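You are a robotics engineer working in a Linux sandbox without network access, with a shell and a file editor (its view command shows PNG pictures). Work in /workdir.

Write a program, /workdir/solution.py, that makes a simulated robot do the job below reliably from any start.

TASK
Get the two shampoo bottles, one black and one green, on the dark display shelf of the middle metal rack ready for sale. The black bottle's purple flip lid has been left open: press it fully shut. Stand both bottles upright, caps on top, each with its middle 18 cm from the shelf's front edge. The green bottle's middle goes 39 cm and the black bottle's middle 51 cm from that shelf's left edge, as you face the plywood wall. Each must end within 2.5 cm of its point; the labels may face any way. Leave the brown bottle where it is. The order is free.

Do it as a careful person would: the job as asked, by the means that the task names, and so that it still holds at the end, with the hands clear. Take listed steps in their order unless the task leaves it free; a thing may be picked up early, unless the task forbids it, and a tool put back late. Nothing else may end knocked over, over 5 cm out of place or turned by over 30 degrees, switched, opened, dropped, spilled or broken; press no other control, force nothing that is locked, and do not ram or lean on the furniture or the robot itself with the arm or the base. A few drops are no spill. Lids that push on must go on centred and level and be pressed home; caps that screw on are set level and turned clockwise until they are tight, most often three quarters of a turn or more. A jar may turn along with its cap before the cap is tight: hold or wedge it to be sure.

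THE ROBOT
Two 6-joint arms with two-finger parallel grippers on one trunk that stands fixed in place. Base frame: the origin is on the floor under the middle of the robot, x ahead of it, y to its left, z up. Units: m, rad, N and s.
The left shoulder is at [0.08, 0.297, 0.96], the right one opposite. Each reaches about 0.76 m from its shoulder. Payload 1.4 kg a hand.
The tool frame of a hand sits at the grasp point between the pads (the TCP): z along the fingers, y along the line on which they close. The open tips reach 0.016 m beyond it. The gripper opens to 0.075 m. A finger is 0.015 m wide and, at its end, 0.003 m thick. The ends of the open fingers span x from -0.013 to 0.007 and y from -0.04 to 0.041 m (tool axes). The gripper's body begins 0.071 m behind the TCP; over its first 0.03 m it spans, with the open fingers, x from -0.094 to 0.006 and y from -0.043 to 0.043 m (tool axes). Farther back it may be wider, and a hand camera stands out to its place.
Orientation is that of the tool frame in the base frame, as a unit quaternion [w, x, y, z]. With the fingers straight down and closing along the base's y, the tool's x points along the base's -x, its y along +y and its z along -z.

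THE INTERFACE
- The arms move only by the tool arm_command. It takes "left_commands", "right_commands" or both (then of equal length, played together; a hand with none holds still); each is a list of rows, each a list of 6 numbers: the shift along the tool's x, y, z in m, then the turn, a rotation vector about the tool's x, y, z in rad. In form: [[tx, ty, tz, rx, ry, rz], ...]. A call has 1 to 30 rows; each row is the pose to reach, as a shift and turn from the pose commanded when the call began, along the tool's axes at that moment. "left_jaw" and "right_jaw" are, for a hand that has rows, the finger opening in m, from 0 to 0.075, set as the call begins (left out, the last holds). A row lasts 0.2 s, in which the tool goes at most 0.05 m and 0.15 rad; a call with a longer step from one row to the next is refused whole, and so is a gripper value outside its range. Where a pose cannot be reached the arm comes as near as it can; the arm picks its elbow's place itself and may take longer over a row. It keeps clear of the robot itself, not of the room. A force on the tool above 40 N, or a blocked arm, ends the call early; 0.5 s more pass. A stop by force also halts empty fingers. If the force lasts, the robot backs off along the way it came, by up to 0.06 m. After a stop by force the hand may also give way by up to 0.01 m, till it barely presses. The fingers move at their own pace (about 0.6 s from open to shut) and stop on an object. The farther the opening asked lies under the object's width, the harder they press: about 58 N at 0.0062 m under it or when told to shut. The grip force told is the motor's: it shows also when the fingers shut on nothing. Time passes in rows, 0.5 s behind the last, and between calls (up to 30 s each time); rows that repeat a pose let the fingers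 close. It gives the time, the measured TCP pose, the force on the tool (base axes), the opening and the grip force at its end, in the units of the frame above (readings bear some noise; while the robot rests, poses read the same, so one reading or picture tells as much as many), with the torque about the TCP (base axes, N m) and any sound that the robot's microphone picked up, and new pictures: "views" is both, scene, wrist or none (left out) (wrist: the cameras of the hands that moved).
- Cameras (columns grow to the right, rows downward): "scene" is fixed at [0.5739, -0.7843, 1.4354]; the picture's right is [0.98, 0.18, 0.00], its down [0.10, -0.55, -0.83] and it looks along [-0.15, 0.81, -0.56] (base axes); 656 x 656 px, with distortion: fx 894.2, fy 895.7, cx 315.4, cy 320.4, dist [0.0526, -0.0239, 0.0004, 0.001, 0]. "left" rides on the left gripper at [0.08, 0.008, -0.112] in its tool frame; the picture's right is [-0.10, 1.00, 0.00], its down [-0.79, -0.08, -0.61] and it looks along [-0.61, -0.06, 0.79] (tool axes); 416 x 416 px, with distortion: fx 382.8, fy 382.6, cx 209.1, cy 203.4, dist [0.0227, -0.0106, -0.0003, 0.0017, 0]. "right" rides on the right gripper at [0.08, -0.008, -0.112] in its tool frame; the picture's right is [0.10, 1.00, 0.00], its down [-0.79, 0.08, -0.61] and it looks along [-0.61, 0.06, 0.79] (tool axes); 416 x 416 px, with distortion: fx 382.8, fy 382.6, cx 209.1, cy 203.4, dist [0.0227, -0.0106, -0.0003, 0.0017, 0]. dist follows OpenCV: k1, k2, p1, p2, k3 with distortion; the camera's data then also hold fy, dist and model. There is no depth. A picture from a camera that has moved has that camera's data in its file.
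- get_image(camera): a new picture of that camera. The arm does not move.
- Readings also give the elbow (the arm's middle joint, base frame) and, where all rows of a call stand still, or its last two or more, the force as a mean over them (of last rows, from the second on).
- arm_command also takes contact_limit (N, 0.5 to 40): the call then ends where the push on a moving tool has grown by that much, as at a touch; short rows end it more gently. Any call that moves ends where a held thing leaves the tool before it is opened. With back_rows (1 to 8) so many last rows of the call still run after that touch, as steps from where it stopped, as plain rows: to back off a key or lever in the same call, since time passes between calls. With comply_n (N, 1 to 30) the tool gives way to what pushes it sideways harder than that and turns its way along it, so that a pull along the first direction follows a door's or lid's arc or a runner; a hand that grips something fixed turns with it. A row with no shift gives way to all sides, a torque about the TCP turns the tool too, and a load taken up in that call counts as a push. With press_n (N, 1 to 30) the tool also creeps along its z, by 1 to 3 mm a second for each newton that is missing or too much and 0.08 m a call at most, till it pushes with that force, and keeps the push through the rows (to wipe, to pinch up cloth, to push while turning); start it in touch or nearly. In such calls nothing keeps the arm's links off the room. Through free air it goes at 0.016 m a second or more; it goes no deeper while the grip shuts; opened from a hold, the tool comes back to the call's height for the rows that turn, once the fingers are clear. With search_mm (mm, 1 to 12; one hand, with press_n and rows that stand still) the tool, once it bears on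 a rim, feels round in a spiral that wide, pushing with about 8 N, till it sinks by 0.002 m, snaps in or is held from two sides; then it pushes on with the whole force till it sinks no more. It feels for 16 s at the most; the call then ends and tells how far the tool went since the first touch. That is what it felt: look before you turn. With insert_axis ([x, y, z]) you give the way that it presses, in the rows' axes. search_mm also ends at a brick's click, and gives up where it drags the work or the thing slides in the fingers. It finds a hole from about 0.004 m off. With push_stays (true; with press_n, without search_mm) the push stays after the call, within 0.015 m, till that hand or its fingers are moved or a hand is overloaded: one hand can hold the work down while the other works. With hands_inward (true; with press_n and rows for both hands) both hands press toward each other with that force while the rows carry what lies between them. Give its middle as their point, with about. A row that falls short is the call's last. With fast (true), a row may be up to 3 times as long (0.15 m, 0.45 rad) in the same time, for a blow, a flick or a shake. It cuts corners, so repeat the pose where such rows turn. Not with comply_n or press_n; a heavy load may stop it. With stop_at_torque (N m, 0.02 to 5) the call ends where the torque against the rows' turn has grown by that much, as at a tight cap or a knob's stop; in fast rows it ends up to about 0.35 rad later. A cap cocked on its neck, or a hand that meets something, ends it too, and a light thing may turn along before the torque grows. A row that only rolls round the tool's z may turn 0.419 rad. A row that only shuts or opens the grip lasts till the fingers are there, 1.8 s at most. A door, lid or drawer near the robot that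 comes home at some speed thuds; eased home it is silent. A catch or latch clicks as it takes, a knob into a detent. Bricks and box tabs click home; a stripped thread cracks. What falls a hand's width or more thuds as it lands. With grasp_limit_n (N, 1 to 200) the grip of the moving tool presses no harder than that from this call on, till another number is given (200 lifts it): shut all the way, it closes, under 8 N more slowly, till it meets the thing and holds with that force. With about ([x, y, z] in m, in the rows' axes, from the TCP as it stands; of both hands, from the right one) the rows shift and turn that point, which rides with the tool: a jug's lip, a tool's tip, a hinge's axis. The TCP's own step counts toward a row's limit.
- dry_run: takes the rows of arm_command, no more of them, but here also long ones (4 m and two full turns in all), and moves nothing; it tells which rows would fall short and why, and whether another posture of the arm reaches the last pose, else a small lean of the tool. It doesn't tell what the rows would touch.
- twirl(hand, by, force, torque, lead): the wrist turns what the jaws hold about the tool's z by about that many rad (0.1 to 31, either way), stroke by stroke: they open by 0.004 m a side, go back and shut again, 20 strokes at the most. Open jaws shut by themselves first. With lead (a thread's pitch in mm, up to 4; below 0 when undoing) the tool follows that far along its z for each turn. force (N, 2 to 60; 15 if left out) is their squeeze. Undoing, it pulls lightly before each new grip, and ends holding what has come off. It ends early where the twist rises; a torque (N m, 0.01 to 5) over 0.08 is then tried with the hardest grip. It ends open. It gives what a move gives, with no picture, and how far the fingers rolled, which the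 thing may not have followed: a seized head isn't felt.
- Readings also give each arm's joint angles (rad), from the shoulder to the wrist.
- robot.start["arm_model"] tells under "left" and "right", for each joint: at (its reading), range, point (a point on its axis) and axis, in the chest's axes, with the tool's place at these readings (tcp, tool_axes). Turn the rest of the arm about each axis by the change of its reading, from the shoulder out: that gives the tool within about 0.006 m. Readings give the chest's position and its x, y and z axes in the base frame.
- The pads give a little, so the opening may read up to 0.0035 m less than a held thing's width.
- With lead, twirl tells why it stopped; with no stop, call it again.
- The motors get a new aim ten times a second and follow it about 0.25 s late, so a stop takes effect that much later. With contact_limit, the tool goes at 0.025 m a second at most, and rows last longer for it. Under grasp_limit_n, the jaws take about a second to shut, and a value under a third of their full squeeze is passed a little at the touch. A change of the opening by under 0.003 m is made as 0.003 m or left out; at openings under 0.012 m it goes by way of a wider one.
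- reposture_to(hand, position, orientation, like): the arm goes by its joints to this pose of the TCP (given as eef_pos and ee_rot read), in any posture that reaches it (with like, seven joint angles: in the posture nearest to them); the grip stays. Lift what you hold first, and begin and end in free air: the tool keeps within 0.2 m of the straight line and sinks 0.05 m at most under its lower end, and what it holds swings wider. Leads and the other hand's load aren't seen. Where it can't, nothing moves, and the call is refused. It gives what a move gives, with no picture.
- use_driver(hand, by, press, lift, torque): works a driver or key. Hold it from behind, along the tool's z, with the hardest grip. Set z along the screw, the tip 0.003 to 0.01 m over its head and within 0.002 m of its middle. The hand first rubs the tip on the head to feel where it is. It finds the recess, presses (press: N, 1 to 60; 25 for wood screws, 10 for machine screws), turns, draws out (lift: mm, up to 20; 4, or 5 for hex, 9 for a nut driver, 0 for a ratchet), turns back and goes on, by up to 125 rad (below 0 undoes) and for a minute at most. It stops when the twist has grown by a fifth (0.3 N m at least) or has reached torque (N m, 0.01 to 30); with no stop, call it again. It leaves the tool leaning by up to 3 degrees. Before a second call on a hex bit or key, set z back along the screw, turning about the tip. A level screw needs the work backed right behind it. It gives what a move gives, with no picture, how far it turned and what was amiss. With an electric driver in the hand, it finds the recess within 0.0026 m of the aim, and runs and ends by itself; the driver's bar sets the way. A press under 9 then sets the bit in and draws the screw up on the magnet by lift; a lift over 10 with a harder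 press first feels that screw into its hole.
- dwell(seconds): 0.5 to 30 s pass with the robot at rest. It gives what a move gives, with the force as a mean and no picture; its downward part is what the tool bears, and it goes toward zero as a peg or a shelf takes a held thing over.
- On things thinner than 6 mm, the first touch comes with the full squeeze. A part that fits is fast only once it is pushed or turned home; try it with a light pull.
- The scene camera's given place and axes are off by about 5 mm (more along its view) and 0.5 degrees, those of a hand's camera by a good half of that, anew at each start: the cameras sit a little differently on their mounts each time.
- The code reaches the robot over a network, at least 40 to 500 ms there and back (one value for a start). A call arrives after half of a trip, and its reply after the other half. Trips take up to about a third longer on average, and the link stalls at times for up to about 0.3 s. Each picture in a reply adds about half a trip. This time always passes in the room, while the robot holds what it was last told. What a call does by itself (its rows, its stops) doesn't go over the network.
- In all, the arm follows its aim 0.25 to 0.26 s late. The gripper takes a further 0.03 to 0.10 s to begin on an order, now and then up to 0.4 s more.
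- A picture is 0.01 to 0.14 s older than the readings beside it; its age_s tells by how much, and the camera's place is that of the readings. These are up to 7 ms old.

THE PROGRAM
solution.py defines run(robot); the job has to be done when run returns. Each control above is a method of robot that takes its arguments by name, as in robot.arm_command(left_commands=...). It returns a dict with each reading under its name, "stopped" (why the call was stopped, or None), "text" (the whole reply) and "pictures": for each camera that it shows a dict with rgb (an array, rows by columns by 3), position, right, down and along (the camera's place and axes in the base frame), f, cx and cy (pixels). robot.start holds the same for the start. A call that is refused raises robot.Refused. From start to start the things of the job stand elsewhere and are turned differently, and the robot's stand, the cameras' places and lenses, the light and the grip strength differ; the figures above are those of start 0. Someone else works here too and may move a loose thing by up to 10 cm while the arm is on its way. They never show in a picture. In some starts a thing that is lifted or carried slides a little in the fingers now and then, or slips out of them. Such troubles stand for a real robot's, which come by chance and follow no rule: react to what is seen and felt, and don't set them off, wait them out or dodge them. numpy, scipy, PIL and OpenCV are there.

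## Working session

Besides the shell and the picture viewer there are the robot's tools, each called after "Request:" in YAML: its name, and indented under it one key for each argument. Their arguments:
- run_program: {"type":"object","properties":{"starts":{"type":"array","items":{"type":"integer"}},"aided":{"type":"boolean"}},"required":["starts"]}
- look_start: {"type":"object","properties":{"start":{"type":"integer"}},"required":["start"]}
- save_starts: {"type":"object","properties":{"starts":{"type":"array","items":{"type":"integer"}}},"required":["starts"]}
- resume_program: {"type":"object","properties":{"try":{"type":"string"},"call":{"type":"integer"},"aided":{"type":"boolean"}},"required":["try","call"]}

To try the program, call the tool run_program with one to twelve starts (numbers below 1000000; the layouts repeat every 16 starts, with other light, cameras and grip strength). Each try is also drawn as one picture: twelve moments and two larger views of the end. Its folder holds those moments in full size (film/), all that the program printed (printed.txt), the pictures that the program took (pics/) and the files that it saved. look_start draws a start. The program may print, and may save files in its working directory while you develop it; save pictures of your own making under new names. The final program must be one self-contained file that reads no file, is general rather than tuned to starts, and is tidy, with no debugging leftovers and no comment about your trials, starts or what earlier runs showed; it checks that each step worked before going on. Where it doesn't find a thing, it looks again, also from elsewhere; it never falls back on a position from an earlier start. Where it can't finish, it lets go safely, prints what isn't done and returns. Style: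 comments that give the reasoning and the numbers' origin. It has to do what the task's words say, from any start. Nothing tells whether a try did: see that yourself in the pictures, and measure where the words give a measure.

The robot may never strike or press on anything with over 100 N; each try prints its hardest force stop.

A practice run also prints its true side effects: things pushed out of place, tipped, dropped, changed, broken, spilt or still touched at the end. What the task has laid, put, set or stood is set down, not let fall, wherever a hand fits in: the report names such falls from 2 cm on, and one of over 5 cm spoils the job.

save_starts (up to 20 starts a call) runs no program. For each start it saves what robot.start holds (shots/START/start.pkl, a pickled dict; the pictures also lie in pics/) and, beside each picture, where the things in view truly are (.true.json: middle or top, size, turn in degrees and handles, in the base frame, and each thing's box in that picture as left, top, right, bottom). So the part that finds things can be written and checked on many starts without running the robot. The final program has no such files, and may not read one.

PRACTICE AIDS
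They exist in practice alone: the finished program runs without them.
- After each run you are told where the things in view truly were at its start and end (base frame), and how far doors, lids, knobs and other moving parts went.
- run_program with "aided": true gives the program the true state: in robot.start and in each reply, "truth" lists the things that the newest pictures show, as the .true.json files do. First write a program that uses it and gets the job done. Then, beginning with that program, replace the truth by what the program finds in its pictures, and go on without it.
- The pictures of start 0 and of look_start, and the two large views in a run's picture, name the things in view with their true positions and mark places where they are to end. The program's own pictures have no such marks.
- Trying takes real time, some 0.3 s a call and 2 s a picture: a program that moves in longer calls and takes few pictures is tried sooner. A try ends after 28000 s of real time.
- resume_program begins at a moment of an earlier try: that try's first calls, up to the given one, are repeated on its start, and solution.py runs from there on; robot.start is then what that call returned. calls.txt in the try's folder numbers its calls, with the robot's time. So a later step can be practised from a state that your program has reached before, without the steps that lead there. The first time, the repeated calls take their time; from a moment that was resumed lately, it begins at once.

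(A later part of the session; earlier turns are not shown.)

View /workdir/tmp/w.png

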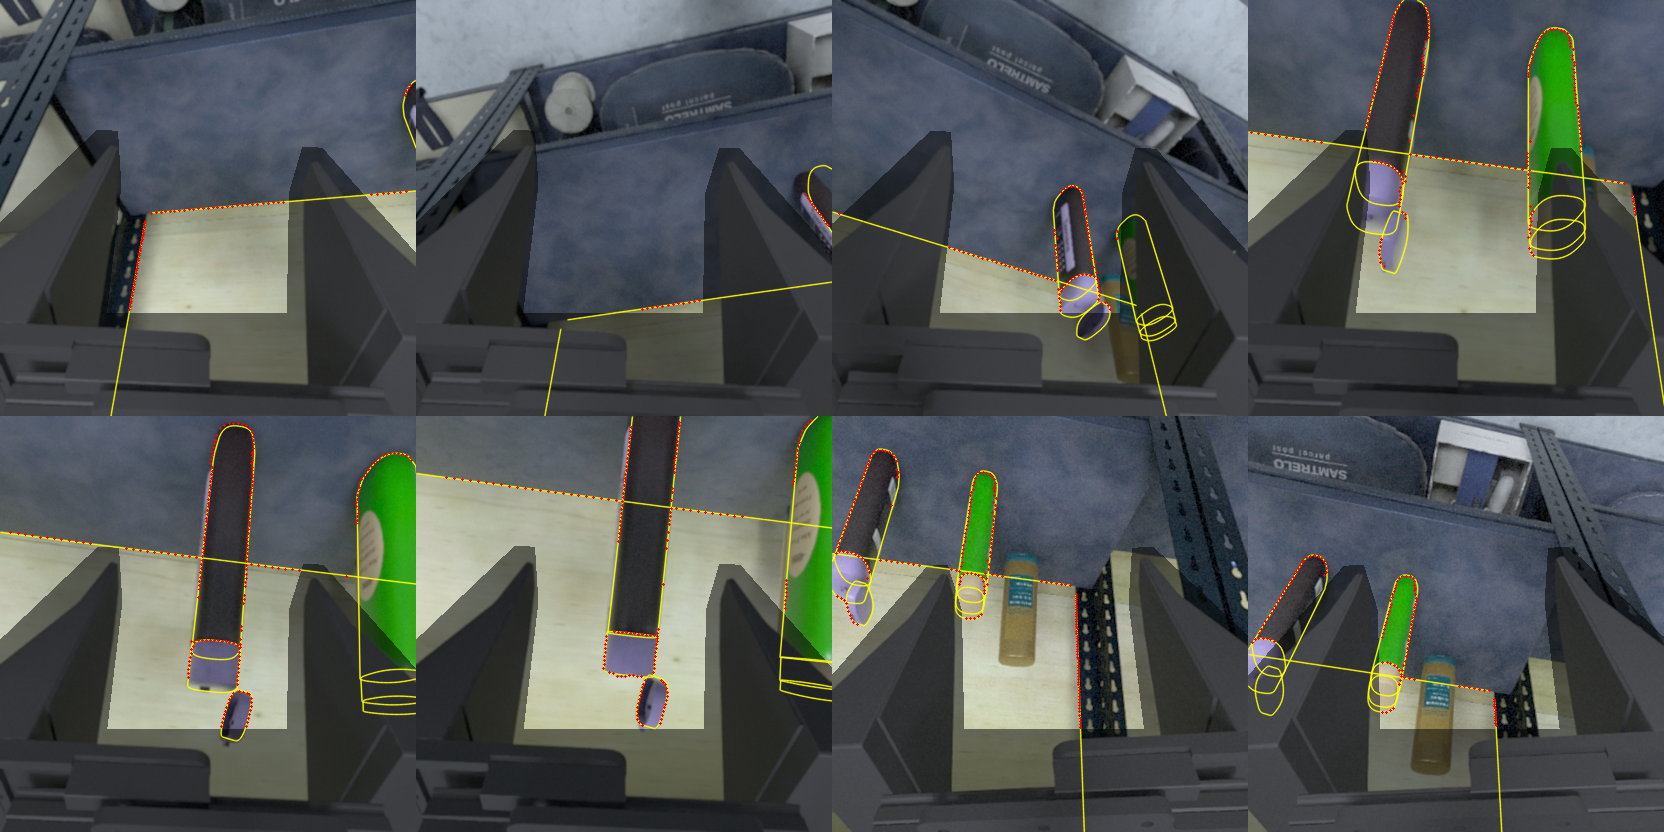

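```bash
cd /workdir; ls; ls dev tmp runs; cat dev/lib0.py; cat dev/vis0.py
```

```text
dev
kin.py
pics
runs
shots
solution.py
start0
tmp
tools.py
dev:
e1.py
e2.py
e3.py
e4.py
e5.py
e6.py
lib0.py
vis0.py

runs:
002_start0
003_start13
004_start13
005_start13
006_start0
006_start1
006_start10
006_start11
006_start2
006_start29
006_start3
006_start9
007_start11
007_start2
007_start7
007_start9
010_start11
010_start2
010_start3

tmp:
col.py
errs.pkl
f11.png
f2.png
f7.png
f9.png
fit1.py
fit2.py
fit3.py
scenes0.png
scenes1.png
scenes2.png
scenes3.png
tips.py
w.png
w2.png
import numpy as np, pickle
from scipy.spatial.transform import Rotation as Rot
np.set_printoptions(precision=4,suppress=True,linewidth=160)
DOWN=np.diag([-1.,1,-1])
def tool(pitch,yaw=0,roll=0):
    return Rot.from_euler('z',yaw,degrees=True).as_matrix()@Rot.from_euler('x',roll,degrees=True).as_matrix()@Rot.from_euler('y',-pitch,degrees=True).as_matrix()@DOWN
LOG=[]
def log(tag,r):
    LOG.append((tag,r))
def save():
    pickle.dump(LOG,open('log.pkl','wb'))
def things(r):
    out={}
    for o in r['truth']['things'] if isinstance(r['truth'],dict) else r['truth']:
        n=o['name']
        if n=='shampoo bottle': n='black' if max(o['size'])>0.209 else 'green'
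        elif n=='conditioner bottle': n='brown'
        elif 'shelf' in n: n='shelf'
        elif n=='flip lid': n='blacklid' if o['pivot'][2]>0.809 else 'greenlid'
        out[n]=o
    return out
class Hand:
    def __init__(s,robot,side):
        s.robot,s.side=robot,side; s.read(robot.start); s.ap,s.ar=s.p.copy(),s.R.copy()
    def read(s,r):
        s.p=np.array(r[s.side+'_eef_pos']); q=r[s.side+'_ee_rot']; s.R=Rot.from_quat([*q[1:],q[0]]).as_matrix()
        s.F=np.array(r[s.side+'_ft_force']); s.gap=r[s.side+'_finger_gap']; s.q=np.array(r[s.side+'_joint angles']); s.gf=r[s.side+'_grasp_force']
    def send(s,poses,jaw=None,**kw):
        rows=[list(map(float,np.r_[s.ar.T@(p-s.ap),Rot.from_matrix(s.ar.T@R).as_rotvec()])) for p,R in poses]
        a={s.side+'_commands':rows}
        if jaw is not None: a[s.side+'_jaw']=jaw
        r=s.robot.arm_command(**a,**kw); s.read(r)
        if r['stopped']:
            print('STOP',r['stopped']); s.ap,s.ar=s.p.copy(),s.R.copy()
        else: s.ap,s.ar=poses[-1]
        return r
    def aim(s,p,R=None,v=0.03,jaw=None,**kw):
        p=np.array(p,float); R=s.ar if R is None else R
        rv=Rot.from_matrix(s.ar.T@R).as_rotvec()
        n=int(min(30,max(1,np.ceil(max(np.linalg.norm(p-s.ap)/v,np.linalg.norm(rv)/0.12)))))
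        return s.send([(s.ap+(p-s.ap)*k/n,s.ar@Rot.from_rotvec(rv*k/n).as_matrix()) for k in range(1,n+1)],jaw,**kw)
    def go(s,p,R,v=0.03,jaw=None,fix=1,say=True,**kw):
        p=np.array(p,float)
        r=s.aim(p,R,v,jaw,**kw)
        for i in range(fix+1):
            e=p-s.p; er=Rot.from_matrix(R@s.R.T).as_rotvec()
            if say: print(s.side,'go',p,'err mm',e*1000,'deg',np.degrees(er).round(2),'F',s.F)
            if i==fix: break
            r=s.aim(s.ap+e,Rot.from_rotvec(er).as_matrix()@s.ar,v)
        return r
from scipy.optimize import least_squares
JJ=[0,1,3,4,5,6]
class Kin:
    def __init__(s,start,side):
        s.m=start['arm_model'][side]; s.ch=np.array([0,0,0.96]); s.rg=np.array(s.m['range'])[JJ]
    def fk(s,q):
        m=s.m; R=np.eye(3); t=np.zeros(3); pts=[]; axs=[]
        for k,j in enumerate(JJ):
            p=np.array(m['point'][j]); a=np.array(m['axis'][j]); a=a/np.linalg.norm(a)
            pts.append(R@p+t+s.ch); axs.append(R@a)
            Rj=Rot.from_rotvec(a*(q[k]-m['at'][j])).as_matrix()
            t=R@(p-Rj@p)+t; R=R@Rj
        P=R@np.array(m['tcp'])+t+s.ch; RR=Rot.from_matrix(R@np.array(m['tool_axes']).T).as_matrix()
        pts=np.array(pts); axs=np.array(axs)
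        return P,RR,np.vstack([np.cross(axs,P-pts).T,axs.T])
    def ik(s,P,R,q0):
        def f(x):
            p,r,_=s.fk(x); return np.r_[p-P,0.2*Rot.from_matrix(r@R.T).as_rotvec()]
        r=least_squares(f,np.clip(q0,s.rg[:,0]+1e-3,s.rg[:,1]-1e-3),bounds=(s.rg[:,0],s.rg[:,1]))
        return r.x,np.linalg.norm(r.fun)
import numpy as np, cv2
from scipy.spatial.transform import Rotation as Rot
def rv(v): return Rot.from_rotvec(v).as_matrix()
def ramp(x,a,b): return np.clip((x-a)/(b-a),0,1).astype(np.float32)
FINGER=np.array([[0.008,0,0.018],[-0.014,0,0.018],[0.008,0.004,0.018],[0.008,0,-0.075],[0.008,0.026,-0.075],[0.008,0.020,-0.045],[-0.094,0,-0.075],[-0.094,0.02,-0.075]])
class View:
    def __init__(s,reply,side,gain=None):
        p=reply['pictures'][side]; s.p=p; s.side=side; s.rgb=p['rgb']
        s.axes=np.array([p['right'],p['down'],p['along']]).T; s.C=np.array(p['position'])
        s.tcp=np.array(reply[side+'_eef_pos']); q=reply[side+'_ee_rot']; s.tool=Rot.from_quat([*q[1:],q[0]]).as_matrix()
        s.gap=reply[side+'_finger_gap']; s.q=np.array(reply[side+'_joint angles'])
        s.err=np.zeros(6); s.mount=np.zeros(3)
        im=s.rgb.astype(np.float32)
        sm=cv2.GaussianBlur(im,(0,0),1.0)+4
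        grey=np.median(sm[385:,60:360].reshape(-1,3),0); s.own=grey[1]/grey; gain=s.gain=s.own if gain is None else gain
        s.im=cv2.GaussianBlur(im,(0,0),0.6)*gain
        l=np.log(sm*gain); a=l[...,0]-l[...,1]; b=l[...,2]-l[...,1]; v=l[...,1]
        s.a,s.b,s.v=a,b,v
        m={}
        m['green']=ramp(np.minimum(-a,-b),0.3,0.6)
        m['purple']=ramp(a,0.0,0.07)*ramp(b,0.16,0.28)
        m['beige']=ramp(a+0.08*b,0.04,0.08)*ramp(-b,0.12,0.24)*ramp(b,-0.6,-0.5)
        m['black']=ramp(a,-0.02,0.05)*ramp(-np.abs(b),-0.22,-0.14)*ramp(-v,-4.3,-4.0)
        m['wood']=ramp(-b,0.14,0.22)*ramp(a,-0.15,-0.08)*ramp(-(a+0.08*b),-0.08,-0.04)*ramp(v,3.7,4.1)
        m['shelf']=ramp(b,-0.2,-0.1)*ramp(-a,-0.02,0.02)*ramp(a,-0.45,-0.35)
        m['post']=ramp(-v,-3.7,-3.3)
        m['brown']=ramp(a,0.1,0.16)*ramp(-b,0.52,0.62)
        s.m=m
        mask=np.zeros(a.shape,np.uint8); mask[318:]=1
        for sg in (1,-1):
            P=(FINGER+[0,s.gap/2,0])*[1,sg,1]
            cv2.fillConvexPoly(mask,cv2.convexHull(s.project(s.tcp+P@s.tool.T).astype(np.int32)),1)
        s.hidden=cv2.dilate(mask,np.ones((11,11),np.uint8))
    def pose(s,err=None):
        err=s.err if err is None else err; E=rv(err[:3])
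        return E@s.axes, s.tcp+err[3:]+E@(s.C-s.tcp+s.tool@s.mount)
    def project(s,P,err=None):
        A,C=s.pose(err); c=(P-C)@A; z=np.maximum(c[:,2],0.01); x=np.clip(c[:,0]/z,-1.5,1.5); y=np.clip(c[:,1]/z,-1.5,1.5); p=s.p
        k1,k2,p1,p2,k3=p['dist']; r=x*x+y*y; g=1+k1*r+k2*r*r+k3*r**3
        return np.stack([p['f']*(x*g+2*p1*x*y+p2*(r+2*x*x))+p['cx'],p['fy']*(y*g+p1*(r+2*y*y)+2*p2*x*y)+p['cy']],1)
    def rays(s,uv):
        p=s.p; K=np.array([[p['f'],0,p['cx']],[0,p['fy'],p['cy']],[0,0,1]])
        n=cv2.undistortPoints(np.asarray(uv,float).reshape(-1,1,2),K,np.asarray(p['dist'],float)).reshape(-1,2)
        A,C=s.pose(); return C,np.c_[n,np.ones(len(n))]@A.T
def sample(img,xy,border=0):
    return cv2.remap(img,xy[...,0].astype(np.float32),xy[...,1].astype(np.float32),cv2.INTER_LINEAR,borderMode=cv2.BORDER_CONSTANT,borderValue=border)
def find_edges(view,uv,n,inside,outside,reach):
    D=6
    t=np.arange(-reach-D,reach+D+1); xy=uv[:,None]+t[None,:,None]*n[:,None]
    mi=sample(view.m[inside],xy); mo=sample(view.m[outside],xy) if outside else 1-mi
    hid=sample(view.hidden.astype(np.float32),xy,1)>0.01
    col=np.sqrt(sample(view.im,xy)+4)
    grad=np.zeros(mi.shape); grad[:,1:-1]=np.linalg.norm(col[:,2:]-col[:,:-2],axis=2)
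    k=np.arange(D,len(t)-D)
    ins=np.sort([mi[:,k-d] for d in range(1,D+1)],0)[-2]
    out=np.sort([mo[:,k+d] for d in range(2,D+1)],0)[2 if outside else 1]
    fit=ins*out*~(hid[:,k-3]|hid[:,k+3])
    peak=(grad[:,k]>=grad[:,k-1])&(grad[:,k]>grad[:,k+1])
    score=np.where(peak&(fit>0.4),fit*grad[:,k],0)*(1-0.3*(t[k]/(reach+1))**2)
    j=score.argmax(1); i=np.arange(len(uv)); ok=score[i,j]>0.3; j=j+D
    g0,g1,g2=grad[i,j-1],grad[i,j],grad[i,j+1]
    off=t[j]+0.5*(g0-g2)/np.minimum(g0-2*g1+g2,-1e-6)
    return ok,off
def ring(a,b,n,z,k=40):
    t=np.linspace(0,2*np.pi,k,endpoint=False); r=(np.abs(np.cos(t))**n+np.abs(np.sin(t))**n)**(-1/n)
    return np.c_[a*r*np.cos(t),b*r*np.sin(t),np.full(k,z)]
SHAPE={'black':dict(a=.0335,b=.019,n=3.,foot=.9,zf=.006,at=1.,zb=.18,ca=.033,cb=.0185,ct=1.,h=.211,la=.032,lb=.018,lt=.008,hy=.018),
       'green':dict(a=.0315,b=.018,n=3.,foot=.9,zf=.006,at=1.,zb=.18,ca=.031,cb=.0175,ct=1.,h=.206,la=.030,lb=.017,lt=.008,hy=.018)}
def parts(kind,S,lid):
    body=np.vstack([ring(S['a']*S['foot'],S['b']*S['foot'],S['n'],0),ring(S['a'],S['b'],S['n'],S['zf']),ring(S['a']*S['at'],S['b']*S['at'],S['n'],S['zb'])])
    cap=np.vstack([ring(S['ca'],S['cb'],S['n'],S['zb']),ring(S['ca']*S['ct'],S['cb']*S['ct'],S['n'],S['h'])])
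    L=np.vstack([ring(S['la'],S['lb'],S['n'],0),ring(S['la'],S['lb'],S['n'],S['lt'])])
    L=(L-[0,S['hy'],0])@rv([-lid,0,0]).T+[0,S['hy'],S['h']]
    return [body,cap,L]
COL={'black':('black','purple','purple'),'green':('green','beige','beige')}
def place(P,x): return P@rv([0,0,x[3]]).T+x[:3]
def outline(view,P,step=4):
    uv=view.project(P); h=cv2.convexHull(uv.astype(np.float32),returnPoints=False)[:,0]
    a,b=h,np.roll(h,-1); d=uv[b]-uv[a]; ln=np.linalg.norm(d,axis=1); cum=np.r_[0,np.cumsum(ln)]
    s=np.arange(0,cum[-1],step); k=np.searchsorted(cum,s,'right')-1; w=(s-cum[k])/ln[k]
    n=np.c_[d[k,1],-d[k,0]]/ln[k,None]
    if np.mean(np.sum(n*(uv[a[k]]-uv.mean(0)),1))<0: n=-n
    return a[k],b[k],w[:,None],n,uv[h]
def inpoly(poly,pts,margin):
    poly=poly.astype(np.float32); return np.array([cv2.pointPolygonTest(poly,(float(u),float(v)),True)>-margin for u,v in pts],bool)
```

```bash
cd /workdir; cat tmp/fit1.py; cat tmp/fit3.py; cat dev/e6.py; cat tools.py
```

```text
import sys; sys.path.insert(0,'/workdir'); sys.path.insert(0,'/workdir/dev')
from vis0 import *
import tools, pickle, glob
from scipy.optimize import least_squares
np.set_printoptions(precision=4,suppress=True,linewidth=160)
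RK=dict(D=.356,yl=.41,yr=.41,xp=.356)
def racklines(RK):
    t=np.linspace(0,1,80)[:,None]; L=lambda a,b,k=1: (np.array(a)+(np.array(b)-np.array(a))*t)[::k]
    return [(L([RK['D'],-.40,0],[RK['D'],.40,0]),np.array([1,0,0.]),'shelf','wood'),
            (L([RK['xp'],RK['yl'],.02],[RK['xp'],RK['yl'],.45]),np.array([0,-1,0.]),'post','wood'),
            (L([RK['xp'],-RK['yr'],.02],[RK['xp'],-RK['yr'],.45]),np.array([0,1,0.]),'post','wood')]
def match(view,W,reach):
    obs=[]
    polys={k:[outline(view,place(P,W[k])) for P in parts(k,SHAPE[k],W[k][4])] for k in ('black','green')}
    C=view.pose()[1]
    for k in polys:
        Ps=parts(k,SHAPE[k],W[k][4])
        for i,(a,b,w,n,poly) in enumerate(polys[k]):
            P=place(Ps[i][a]*(1-w)+Ps[i][b]*w,W[k]); uv=view.project(P)
            keep=(uv>3).all(1)&(uv<412).all(1)
            for j in ((1,2),(2,),(1,))[i]: keep&=~inpoly(polys[k][j][4],uv,1.5)
            o='green' if k=='black' else 'black'
            if np.linalg.norm(W[o][:2]-C[:2])<np.linalg.norm(W[k][:2]-C[:2]):
                for q in polys[o]: keep&=~inpoly(q[4],uv,3)
            if not keep.any(): continue
            ok,off=find_edges(view,uv[keep],n[keep],COL[k][i],None,reach); idx=np.nonzero(keep)[0][ok]
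            obs.append((k,i,a[idx],b[idx],w[idx],n[idx],uv[idx]+n[idx]*off[ok,None]))
    for i,(P,out,ci,co) in enumerate(racklines(RK)):
        Pw=place(P,W['rack']); uv=view.project(Pw); d=np.gradient(uv,axis=0); n=np.c_[d[:,1],-d[:,0]]/np.maximum(np.linalg.norm(d,axis=1),1e-6)[:,None]
        n*=np.sign(np.sum(n*(view.project(Pw+out*.01)-uv),1))[:,None]
        keep=(uv>3).all(1)&(uv<412).all(1)
        if not keep.any(): continue
        ok,off=find_edges(view,uv[keep],n[keep],ci,co,reach); idx=np.nonzero(keep)[0][ok]
        obs.append(('rack',i,idx,idx,np.zeros((len(idx),1)),n[idx],uv[idx]+n[idx]*off[ok,None]))
    return [o for o in obs if len(o[2])]
def points(W,obs,SH=SHAPE,rk=RK):
    G={k:parts(k,SH[k],W[k][4]) for k in ('black','green')}; G['rack']=[l[0] for l in racklines(rk)]
    return np.vstack([place(G[k][i][a]*(1-w)+G[k][i][b]*w,W[k]) for k,i,a,b,w,n,uv in obs])
def fitview(view,W,reaches=(30,20,12,8,5,3,3)):
    for reach in reaches:
        obs=match(view,W,reach)
        if not obs: return None
        P=points(W,obs); n=np.vstack([o[5] for o in obs]); uv=np.vstack([o[6] for o in obs])
        sig=np.array([.07]*3+[.012]*3); c=max(0.7,reach/4)
        for it in range(4):
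            r=np.sum((view.project(P)-uv)*n,1); J=np.stack([(np.sum((view.project(P,view.err+np.eye(6)[j]*1e-5)-uv)*n,1)-r)/1e-5 for j in range(6)],1)
            w=1/(1+(r/c)**2)**2/max(c*2,1.5)**2
            H=J.T@(w[:,None]*J)+np.diag(1/sig**2); view.err=view.err-np.linalg.solve(H,J.T@(w*r)+view.err/sig**2)
    view.obs=obs; view.res=r; view.sd=np.sqrt(np.diag(np.linalg.inv(H))); return r
def draw(view,W,tag=''):
    im=tools.gam(view.rgb[:,:,::-1]).copy(); im[view.hidden>0]//=2
    for k in ('black','green'):
        for P in parts(k,SHAPE[k],W[k][4]): cv2.polylines(im,[np.round(outline(view,place(P,W[k]))[4]*16).astype(np.int32)],True,(0,255,255),1,cv2.LINE_AA,4)
    for l in racklines(RK): cv2.polylines(im,[np.round(view.project(place(l[0],W['rack']))*16).astype(np.int32)],False,(0,255,255),1,cv2.LINE_AA,4)
    for o in view.obs:
        for u,v in o[6]: cv2.circle(im,(int(round(u)),int(round(v))),1,(0,0,255),-1)
    cv2.putText(im,tag,(5,405),0,0.5,(0,255,255),1); return im
def world(T):
    return {'black':np.r_[T['black']['centre'][:2],.6,0,np.radians(80)],'green':np.r_[T['green']['centre'][:2],.6,0,0],'rack':np.r_[np.array(T['shelf']['top'])+[-.178,.001,0],0]}
if __name__=='__main__':
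    ALL=[]
    for st in (2,9,11,7):
        L=pickle.load(open(f'runs/007_start{st}/log.pkl','rb')); W=world(tools.alltruth(st)); ims=[]
        views=[View(L[0][1],s) for s in ('left','right')]+[View(r,c) for tag,r in L[1:] for c in r['pictures'] if c!='scene']
        last={}
        for v in views:
            v.err=last.get(v.side,np.zeros(6)).copy()
            r=fitview(v,W); last[v.side]=v.err
            print(st,v.side,np.degrees(v.err[:3]).round(1),(v.err[3:]*1000).round(1),len(r),np.median(abs(r)).round(2),(v.sd[3:]*1000).round(1))
            ims.append(draw(v,W)); ALL.append((st,v,W))
        cv2.imwrite(f'tmp/f{st}.png',tools.grid(ims[2:],4))
import sys; sys.path.insert(0,'/workdir/tmp')
from fit1 import *
import fit1, copy
SHAPE['green'].update(zb=.188,n=2.8,foot=.86,zf=.009); SHAPE['black'].update(zb=.184,n=2.8,foot=.88,zf=.009); RK.update(D=.35,xp=.35)
ALL=[]
for st in (11,2,3):
    L=pickle.load(open(f'runs/010_start{st}/log.pkl','rb')); W=world(tools.alltruth(st))
    views=[View(L[0][1],s) for s in ('left','right')]; G={v.side:v.gain for v in views}; views+=[View(r,c,G[c]) for tag,r in L[1:] for c in r['pictures'] if c!='scene']
    last={}
    for v in views:
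        v.err=last.get(v.side,np.zeros(6)).copy(); fitview(v,W,(30,30,20,20,12,8,5,3)); last[v.side]=v.err; ALL.append((st,v,W))
for st in range(0):
    s=tools.load(st); W=world(tools.alltruth(st))
    for side in ('left','right'):
        v=View(s,side); r=fitview(v,W)
        if r is not None and len(r)>110 and np.median(abs(r))<0.6: ALL.append((st,v,W))
print(len(ALL))
keys=[(k,n) for k in ('black','green') for n in ('a','b','n','foot','zf','at','zb','ca','cb','ct','la','lb','lt')]+[('rack',n) for n in ('D','yl','yr')]
def get(k,n): return RK[n] if k=='rack' else SHAPE[k][n]
def put(k,n,x):
    if k=='rack':
        RK[n]=x
        if n=='D': RK['xp']=x
    else: SHAPE[k][n]=x
x0=np.array([get(*k) for k in keys]); sg=np.array([0.7 if n=='n' else 0.1 if n in('foot','at','ct') else 0.0004 if n in ('a','b') else 0.004 for k,n in keys])
for outer,reach in enumerate((10,8,8,6,5,4,4,3)):
    Hs=np.diag(1/sg**2); x=np.array([get(*k) for k in keys]); gs=(x-x0)/sg**2; rr=[]
    for st,v,W in ALL:
        fitview(v,W,(reach,))
        obs=v.obs; P=points(W,obs); n=np.vstack([o[5] for o in obs]); uv=np.vstack([o[6] for o in obs]); r=np.sum((v.project(P)-uv)*n,1); rr.append(r)
        J=np.stack([(np.sum((v.project(P,v.err+np.eye(6)[j]*1e-5)-uv)*n,1)-r)/1e-5 for j in range(6)],1)
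        Js=[]
        for k in keys:
            o=get(*k); put(*k,o+1e-5); Js.append((np.sum((v.project(points(W,obs))-uv)*n,1)-r)/1e-5); put(*k,o)
        Js=np.stack(Js,1); c=max(0.7,reach/3); w=1/(1+(r/c)**2)**2/1.5**2; sig=np.array([.07]*3+[.012]*3)
        A=np.linalg.inv(J.T@(w[:,None]*J)+np.diag(1/sig**2)); B=Js.T@(w[:,None]*J); g=J.T@(w*r)+v.err/sig**2
        Hs+=Js.T@(w[:,None]*Js)-B@A@B.T; gs+=Js.T@(w*r)-B@A@g
    x=x-np.linalg.solve(Hs,gs)
    for k,xx in zip(keys,x): put(*k,xx)
    rr=np.concatenate(rr); print(outer,len(rr),np.median(abs(rr)))
for k in SHAPE: print(k,{n:round(float(x),4) for n,x in SHAPE[k].items()})
print(RK)

pickle.dump([(st,v.side,v.q,v.tcp,v.tool,v.err,v.obs,W) for st,v,W in ALL],open('tmp/errs.pkl','wb'))
exec(open('dev/lib0.py').read().split('class Hand')[0]); exec('from scipy.optimize import least_squares'+open('dev/lib0.py').read().split('from scipy.optimize import least_squares')[1])
for st in (11,2,3):
  for side in ('left','right'):
    K=Kin(pickle.load(open(f'runs/010_start{st}/log.pkl','rb'))[0][1],side)
    V=[v for s,v,W in ALL if s==st and v.side==side and v.sd[3:].max()<0.004]
    for name in ('joint+mount','joint+tool+base'):
        A=[];B=[]
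        for v in V:
            J=K.fk(v.q[JJ])[2]; Z=np.zeros((3,3))
            M=np.hstack([np.vstack([J[3:],J[:3]]),np.vstack([Z,v.tool]),np.vstack([v.tool,Z]),np.vstack([Z,np.eye(3)])])
            w=1/np.hypot(v.sd,[.002]*3+[.0007]*3); A.append(M*w[:,None]); B.append(v.err*w)
        sg=np.r_[[.02]*3,[.05]*3,[.003]*3,[.005]*3,[1e-5]*3] if name=='joint+mount' else np.r_[[.02]*3,[.05]*3,[.02]*3,[.05]*3,[.01]*3]
        x=np.linalg.lstsq(np.vstack(A+[np.diag(1/sg)]),np.r_[np.concatenate(B),np.zeros(len(sg))],rcond=None)[0]
        res=np.array([(a@x-b)*np.hypot(v.sd,[.002]*3+[.0007]*3) for a,b,v in zip(A,B,V)])
        print(st,side,name,len(V),'dq',np.degrees(x[:6]).round(1),'t',(x[6:9]*1000).round(0),'r',np.degrees(x[9:12]).round(1),'b',(x[12:]*1000).round(0),'rms',np.degrees(res[:,:3].std(0)).round(2),(res[:,3:].std(0)*1000).round(1))
cv2.imwrite('tmp/w.png',tools.grid([draw(v,W) for s,v,W in ALL if s==11][2:5]+[draw(v,W) for s,v,W in ALL if s==11][13:16]+[draw(v,W) for s,v,W in ALL if s==11][19:21],4))
def run(robot):
    L,R=Hand(robot,'left'),Hand(robot,'right'); log('start',robot.start)
    T=things(robot.start)
    def shot(H,tag):
        r=H.send([(H.ap,H.ar)]*3,views='wrist'); log(tag,r)
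    for H,sg in ((L,1),(R,-1)):
        H.go([0.22,H.p[1],1.0],tool(0),fix=0,say=False)
        H.go([0.22,sg*0.22,1.0],tool(5),fix=0,say=False)
    b=np.array(T['black']['centre']); b[2]=0
    g=np.array(T['green']['centre']); g[2]=0
    m=(b+g)/2
    for H,c,sg in ((R,b,-1),(L,g,1)):
        for p,pitch,yaw in [((0.24,0.2,0.98),20,17),((0.24,0.2,0.98),0,17),((0.24,0.2,0.98),10,-25)]:
            H.go([p[0],sg*p[1],p[2]],tool(pitch,sg*yaw),fix=0,say=False); shot(H,'survey')
        for c0,d,pitch,yaw in [(m,(-0.14,0,0.92),15,0),(c,(-0.08,0,0.90),10,0),(c,(-0.05,0,0.88),10,0),(c,(-0.08,0,0.90),10,0),(c,(-0.08,0.02,0.90),10,0),(c,(-0.08,0,0.90),10,0),(c,(-0.08,0,0.90),10,15),(c,(-0.08,0,0.90),10,0),(m,(-0.12,0,0.86),30,0),(c,(-0.12,0,0.80),40,0),(c,(-0.12,0,0.77),52,0),(c,(-0.08,0,0.79),52,0),(c,(-0.12,0,0.77),52,0),(m,(-0.14,0,0.92),15,0)]:
            H.go(c0+d,tool(pitch,yaw),fix=0,say=False); shot(H,f'{d} {pitch} {yaw}')
        H.go([0.22,sg*0.22,1.0],tool(5),fix=0,say=False)
    save()
import pickle, json, numpy as np, cv2
def load(i): return pickle.load(open(f'/workdir/shots/{i}/start.pkl','rb'))
def truth(i,c): return json.load(open(f'/workdir/shots/{i}/pics/000_{c}.true.json'))['things']
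def alltruth(i):
    out={}
    for c in ['scene','left','right']:
        for o in truth(i,c):
            n=o['name']
            if n=='shampoo bottle': n='black' if o['size'][2]>0.209 else 'green'
            elif n=='conditioner bottle': n='brown'
            elif 'shelf' in n: n='shelf'
            elif n=='flip lid': n='blacklid' if o['pivot'][2]>0.809 else 'greenlid'
            out[n]=o
    return out
def proj(p,P):
    P=np.asarray(P,float).reshape(-1,3)-p['position']
    z=P@p['along']; x=P@p['right']/z; y=P@p['down']/z
    k1,k2,p1,p2,k3=p['dist']; r=x*x+y*y; s=1+k1*r+k2*r*r+k3*r**3
    xd=x*s+2*p1*x*y+p2*(r+2*x*x); yd=y*s+p1*(r+2*y*y)+2*p2*x*y
    return np.stack([p['f']*xd+p['cx'],p['fy']*yd+p['cy']],1)
def ray(p,uv):
    K=np.array([[p['f'],0,p['cx']],[0,p['fy'],p['cy']],[0,0,1]])
    n=cv2.undistortPoints(np.asarray(uv,float).reshape(-1,1,2),K,np.asarray(p['dist'],float)).reshape(-1,2)
    return n[:,:1]*p['right']+n[:,1:]*p['down']+p['along']
def onplane(p,uv,axis,val):
    d=ray(p,uv); t=(val-p['position'][axis])/d[:,axis]
    return p['position']+d*t[:,None]
def grid(ims,n):
    ims=list(ims)
    while len(ims)%n: ims.append(np.zeros_like(ims[0]))
    return np.vstack([np.hstack(ims[i:i+n]) for i in range(0,len(ims),n)])
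def gam(im,g=0.6): return (255*(im/255.)**g).astype(np.uint8)
def line(im,p,A,B,col,sc=1):
    P=np.linspace(A,B,60); ok=(P-p['position'])@p['along']>0.03
    P=P[ok]
    if len(P)<2: return
    d=P-p['position']; z=d@p['along']; ok=(abs(d@p['right']/z)<0.9)&(abs(d@p['down']/z)<0.9)
    if ok.sum()<2: return
    uv=(proj(p,P[ok])+0.5)*sc-0.5
    cv2.polylines(im,[np.round(uv*16).astype(np.int32)],False,col,1,cv2.LINE_AA,4)
```

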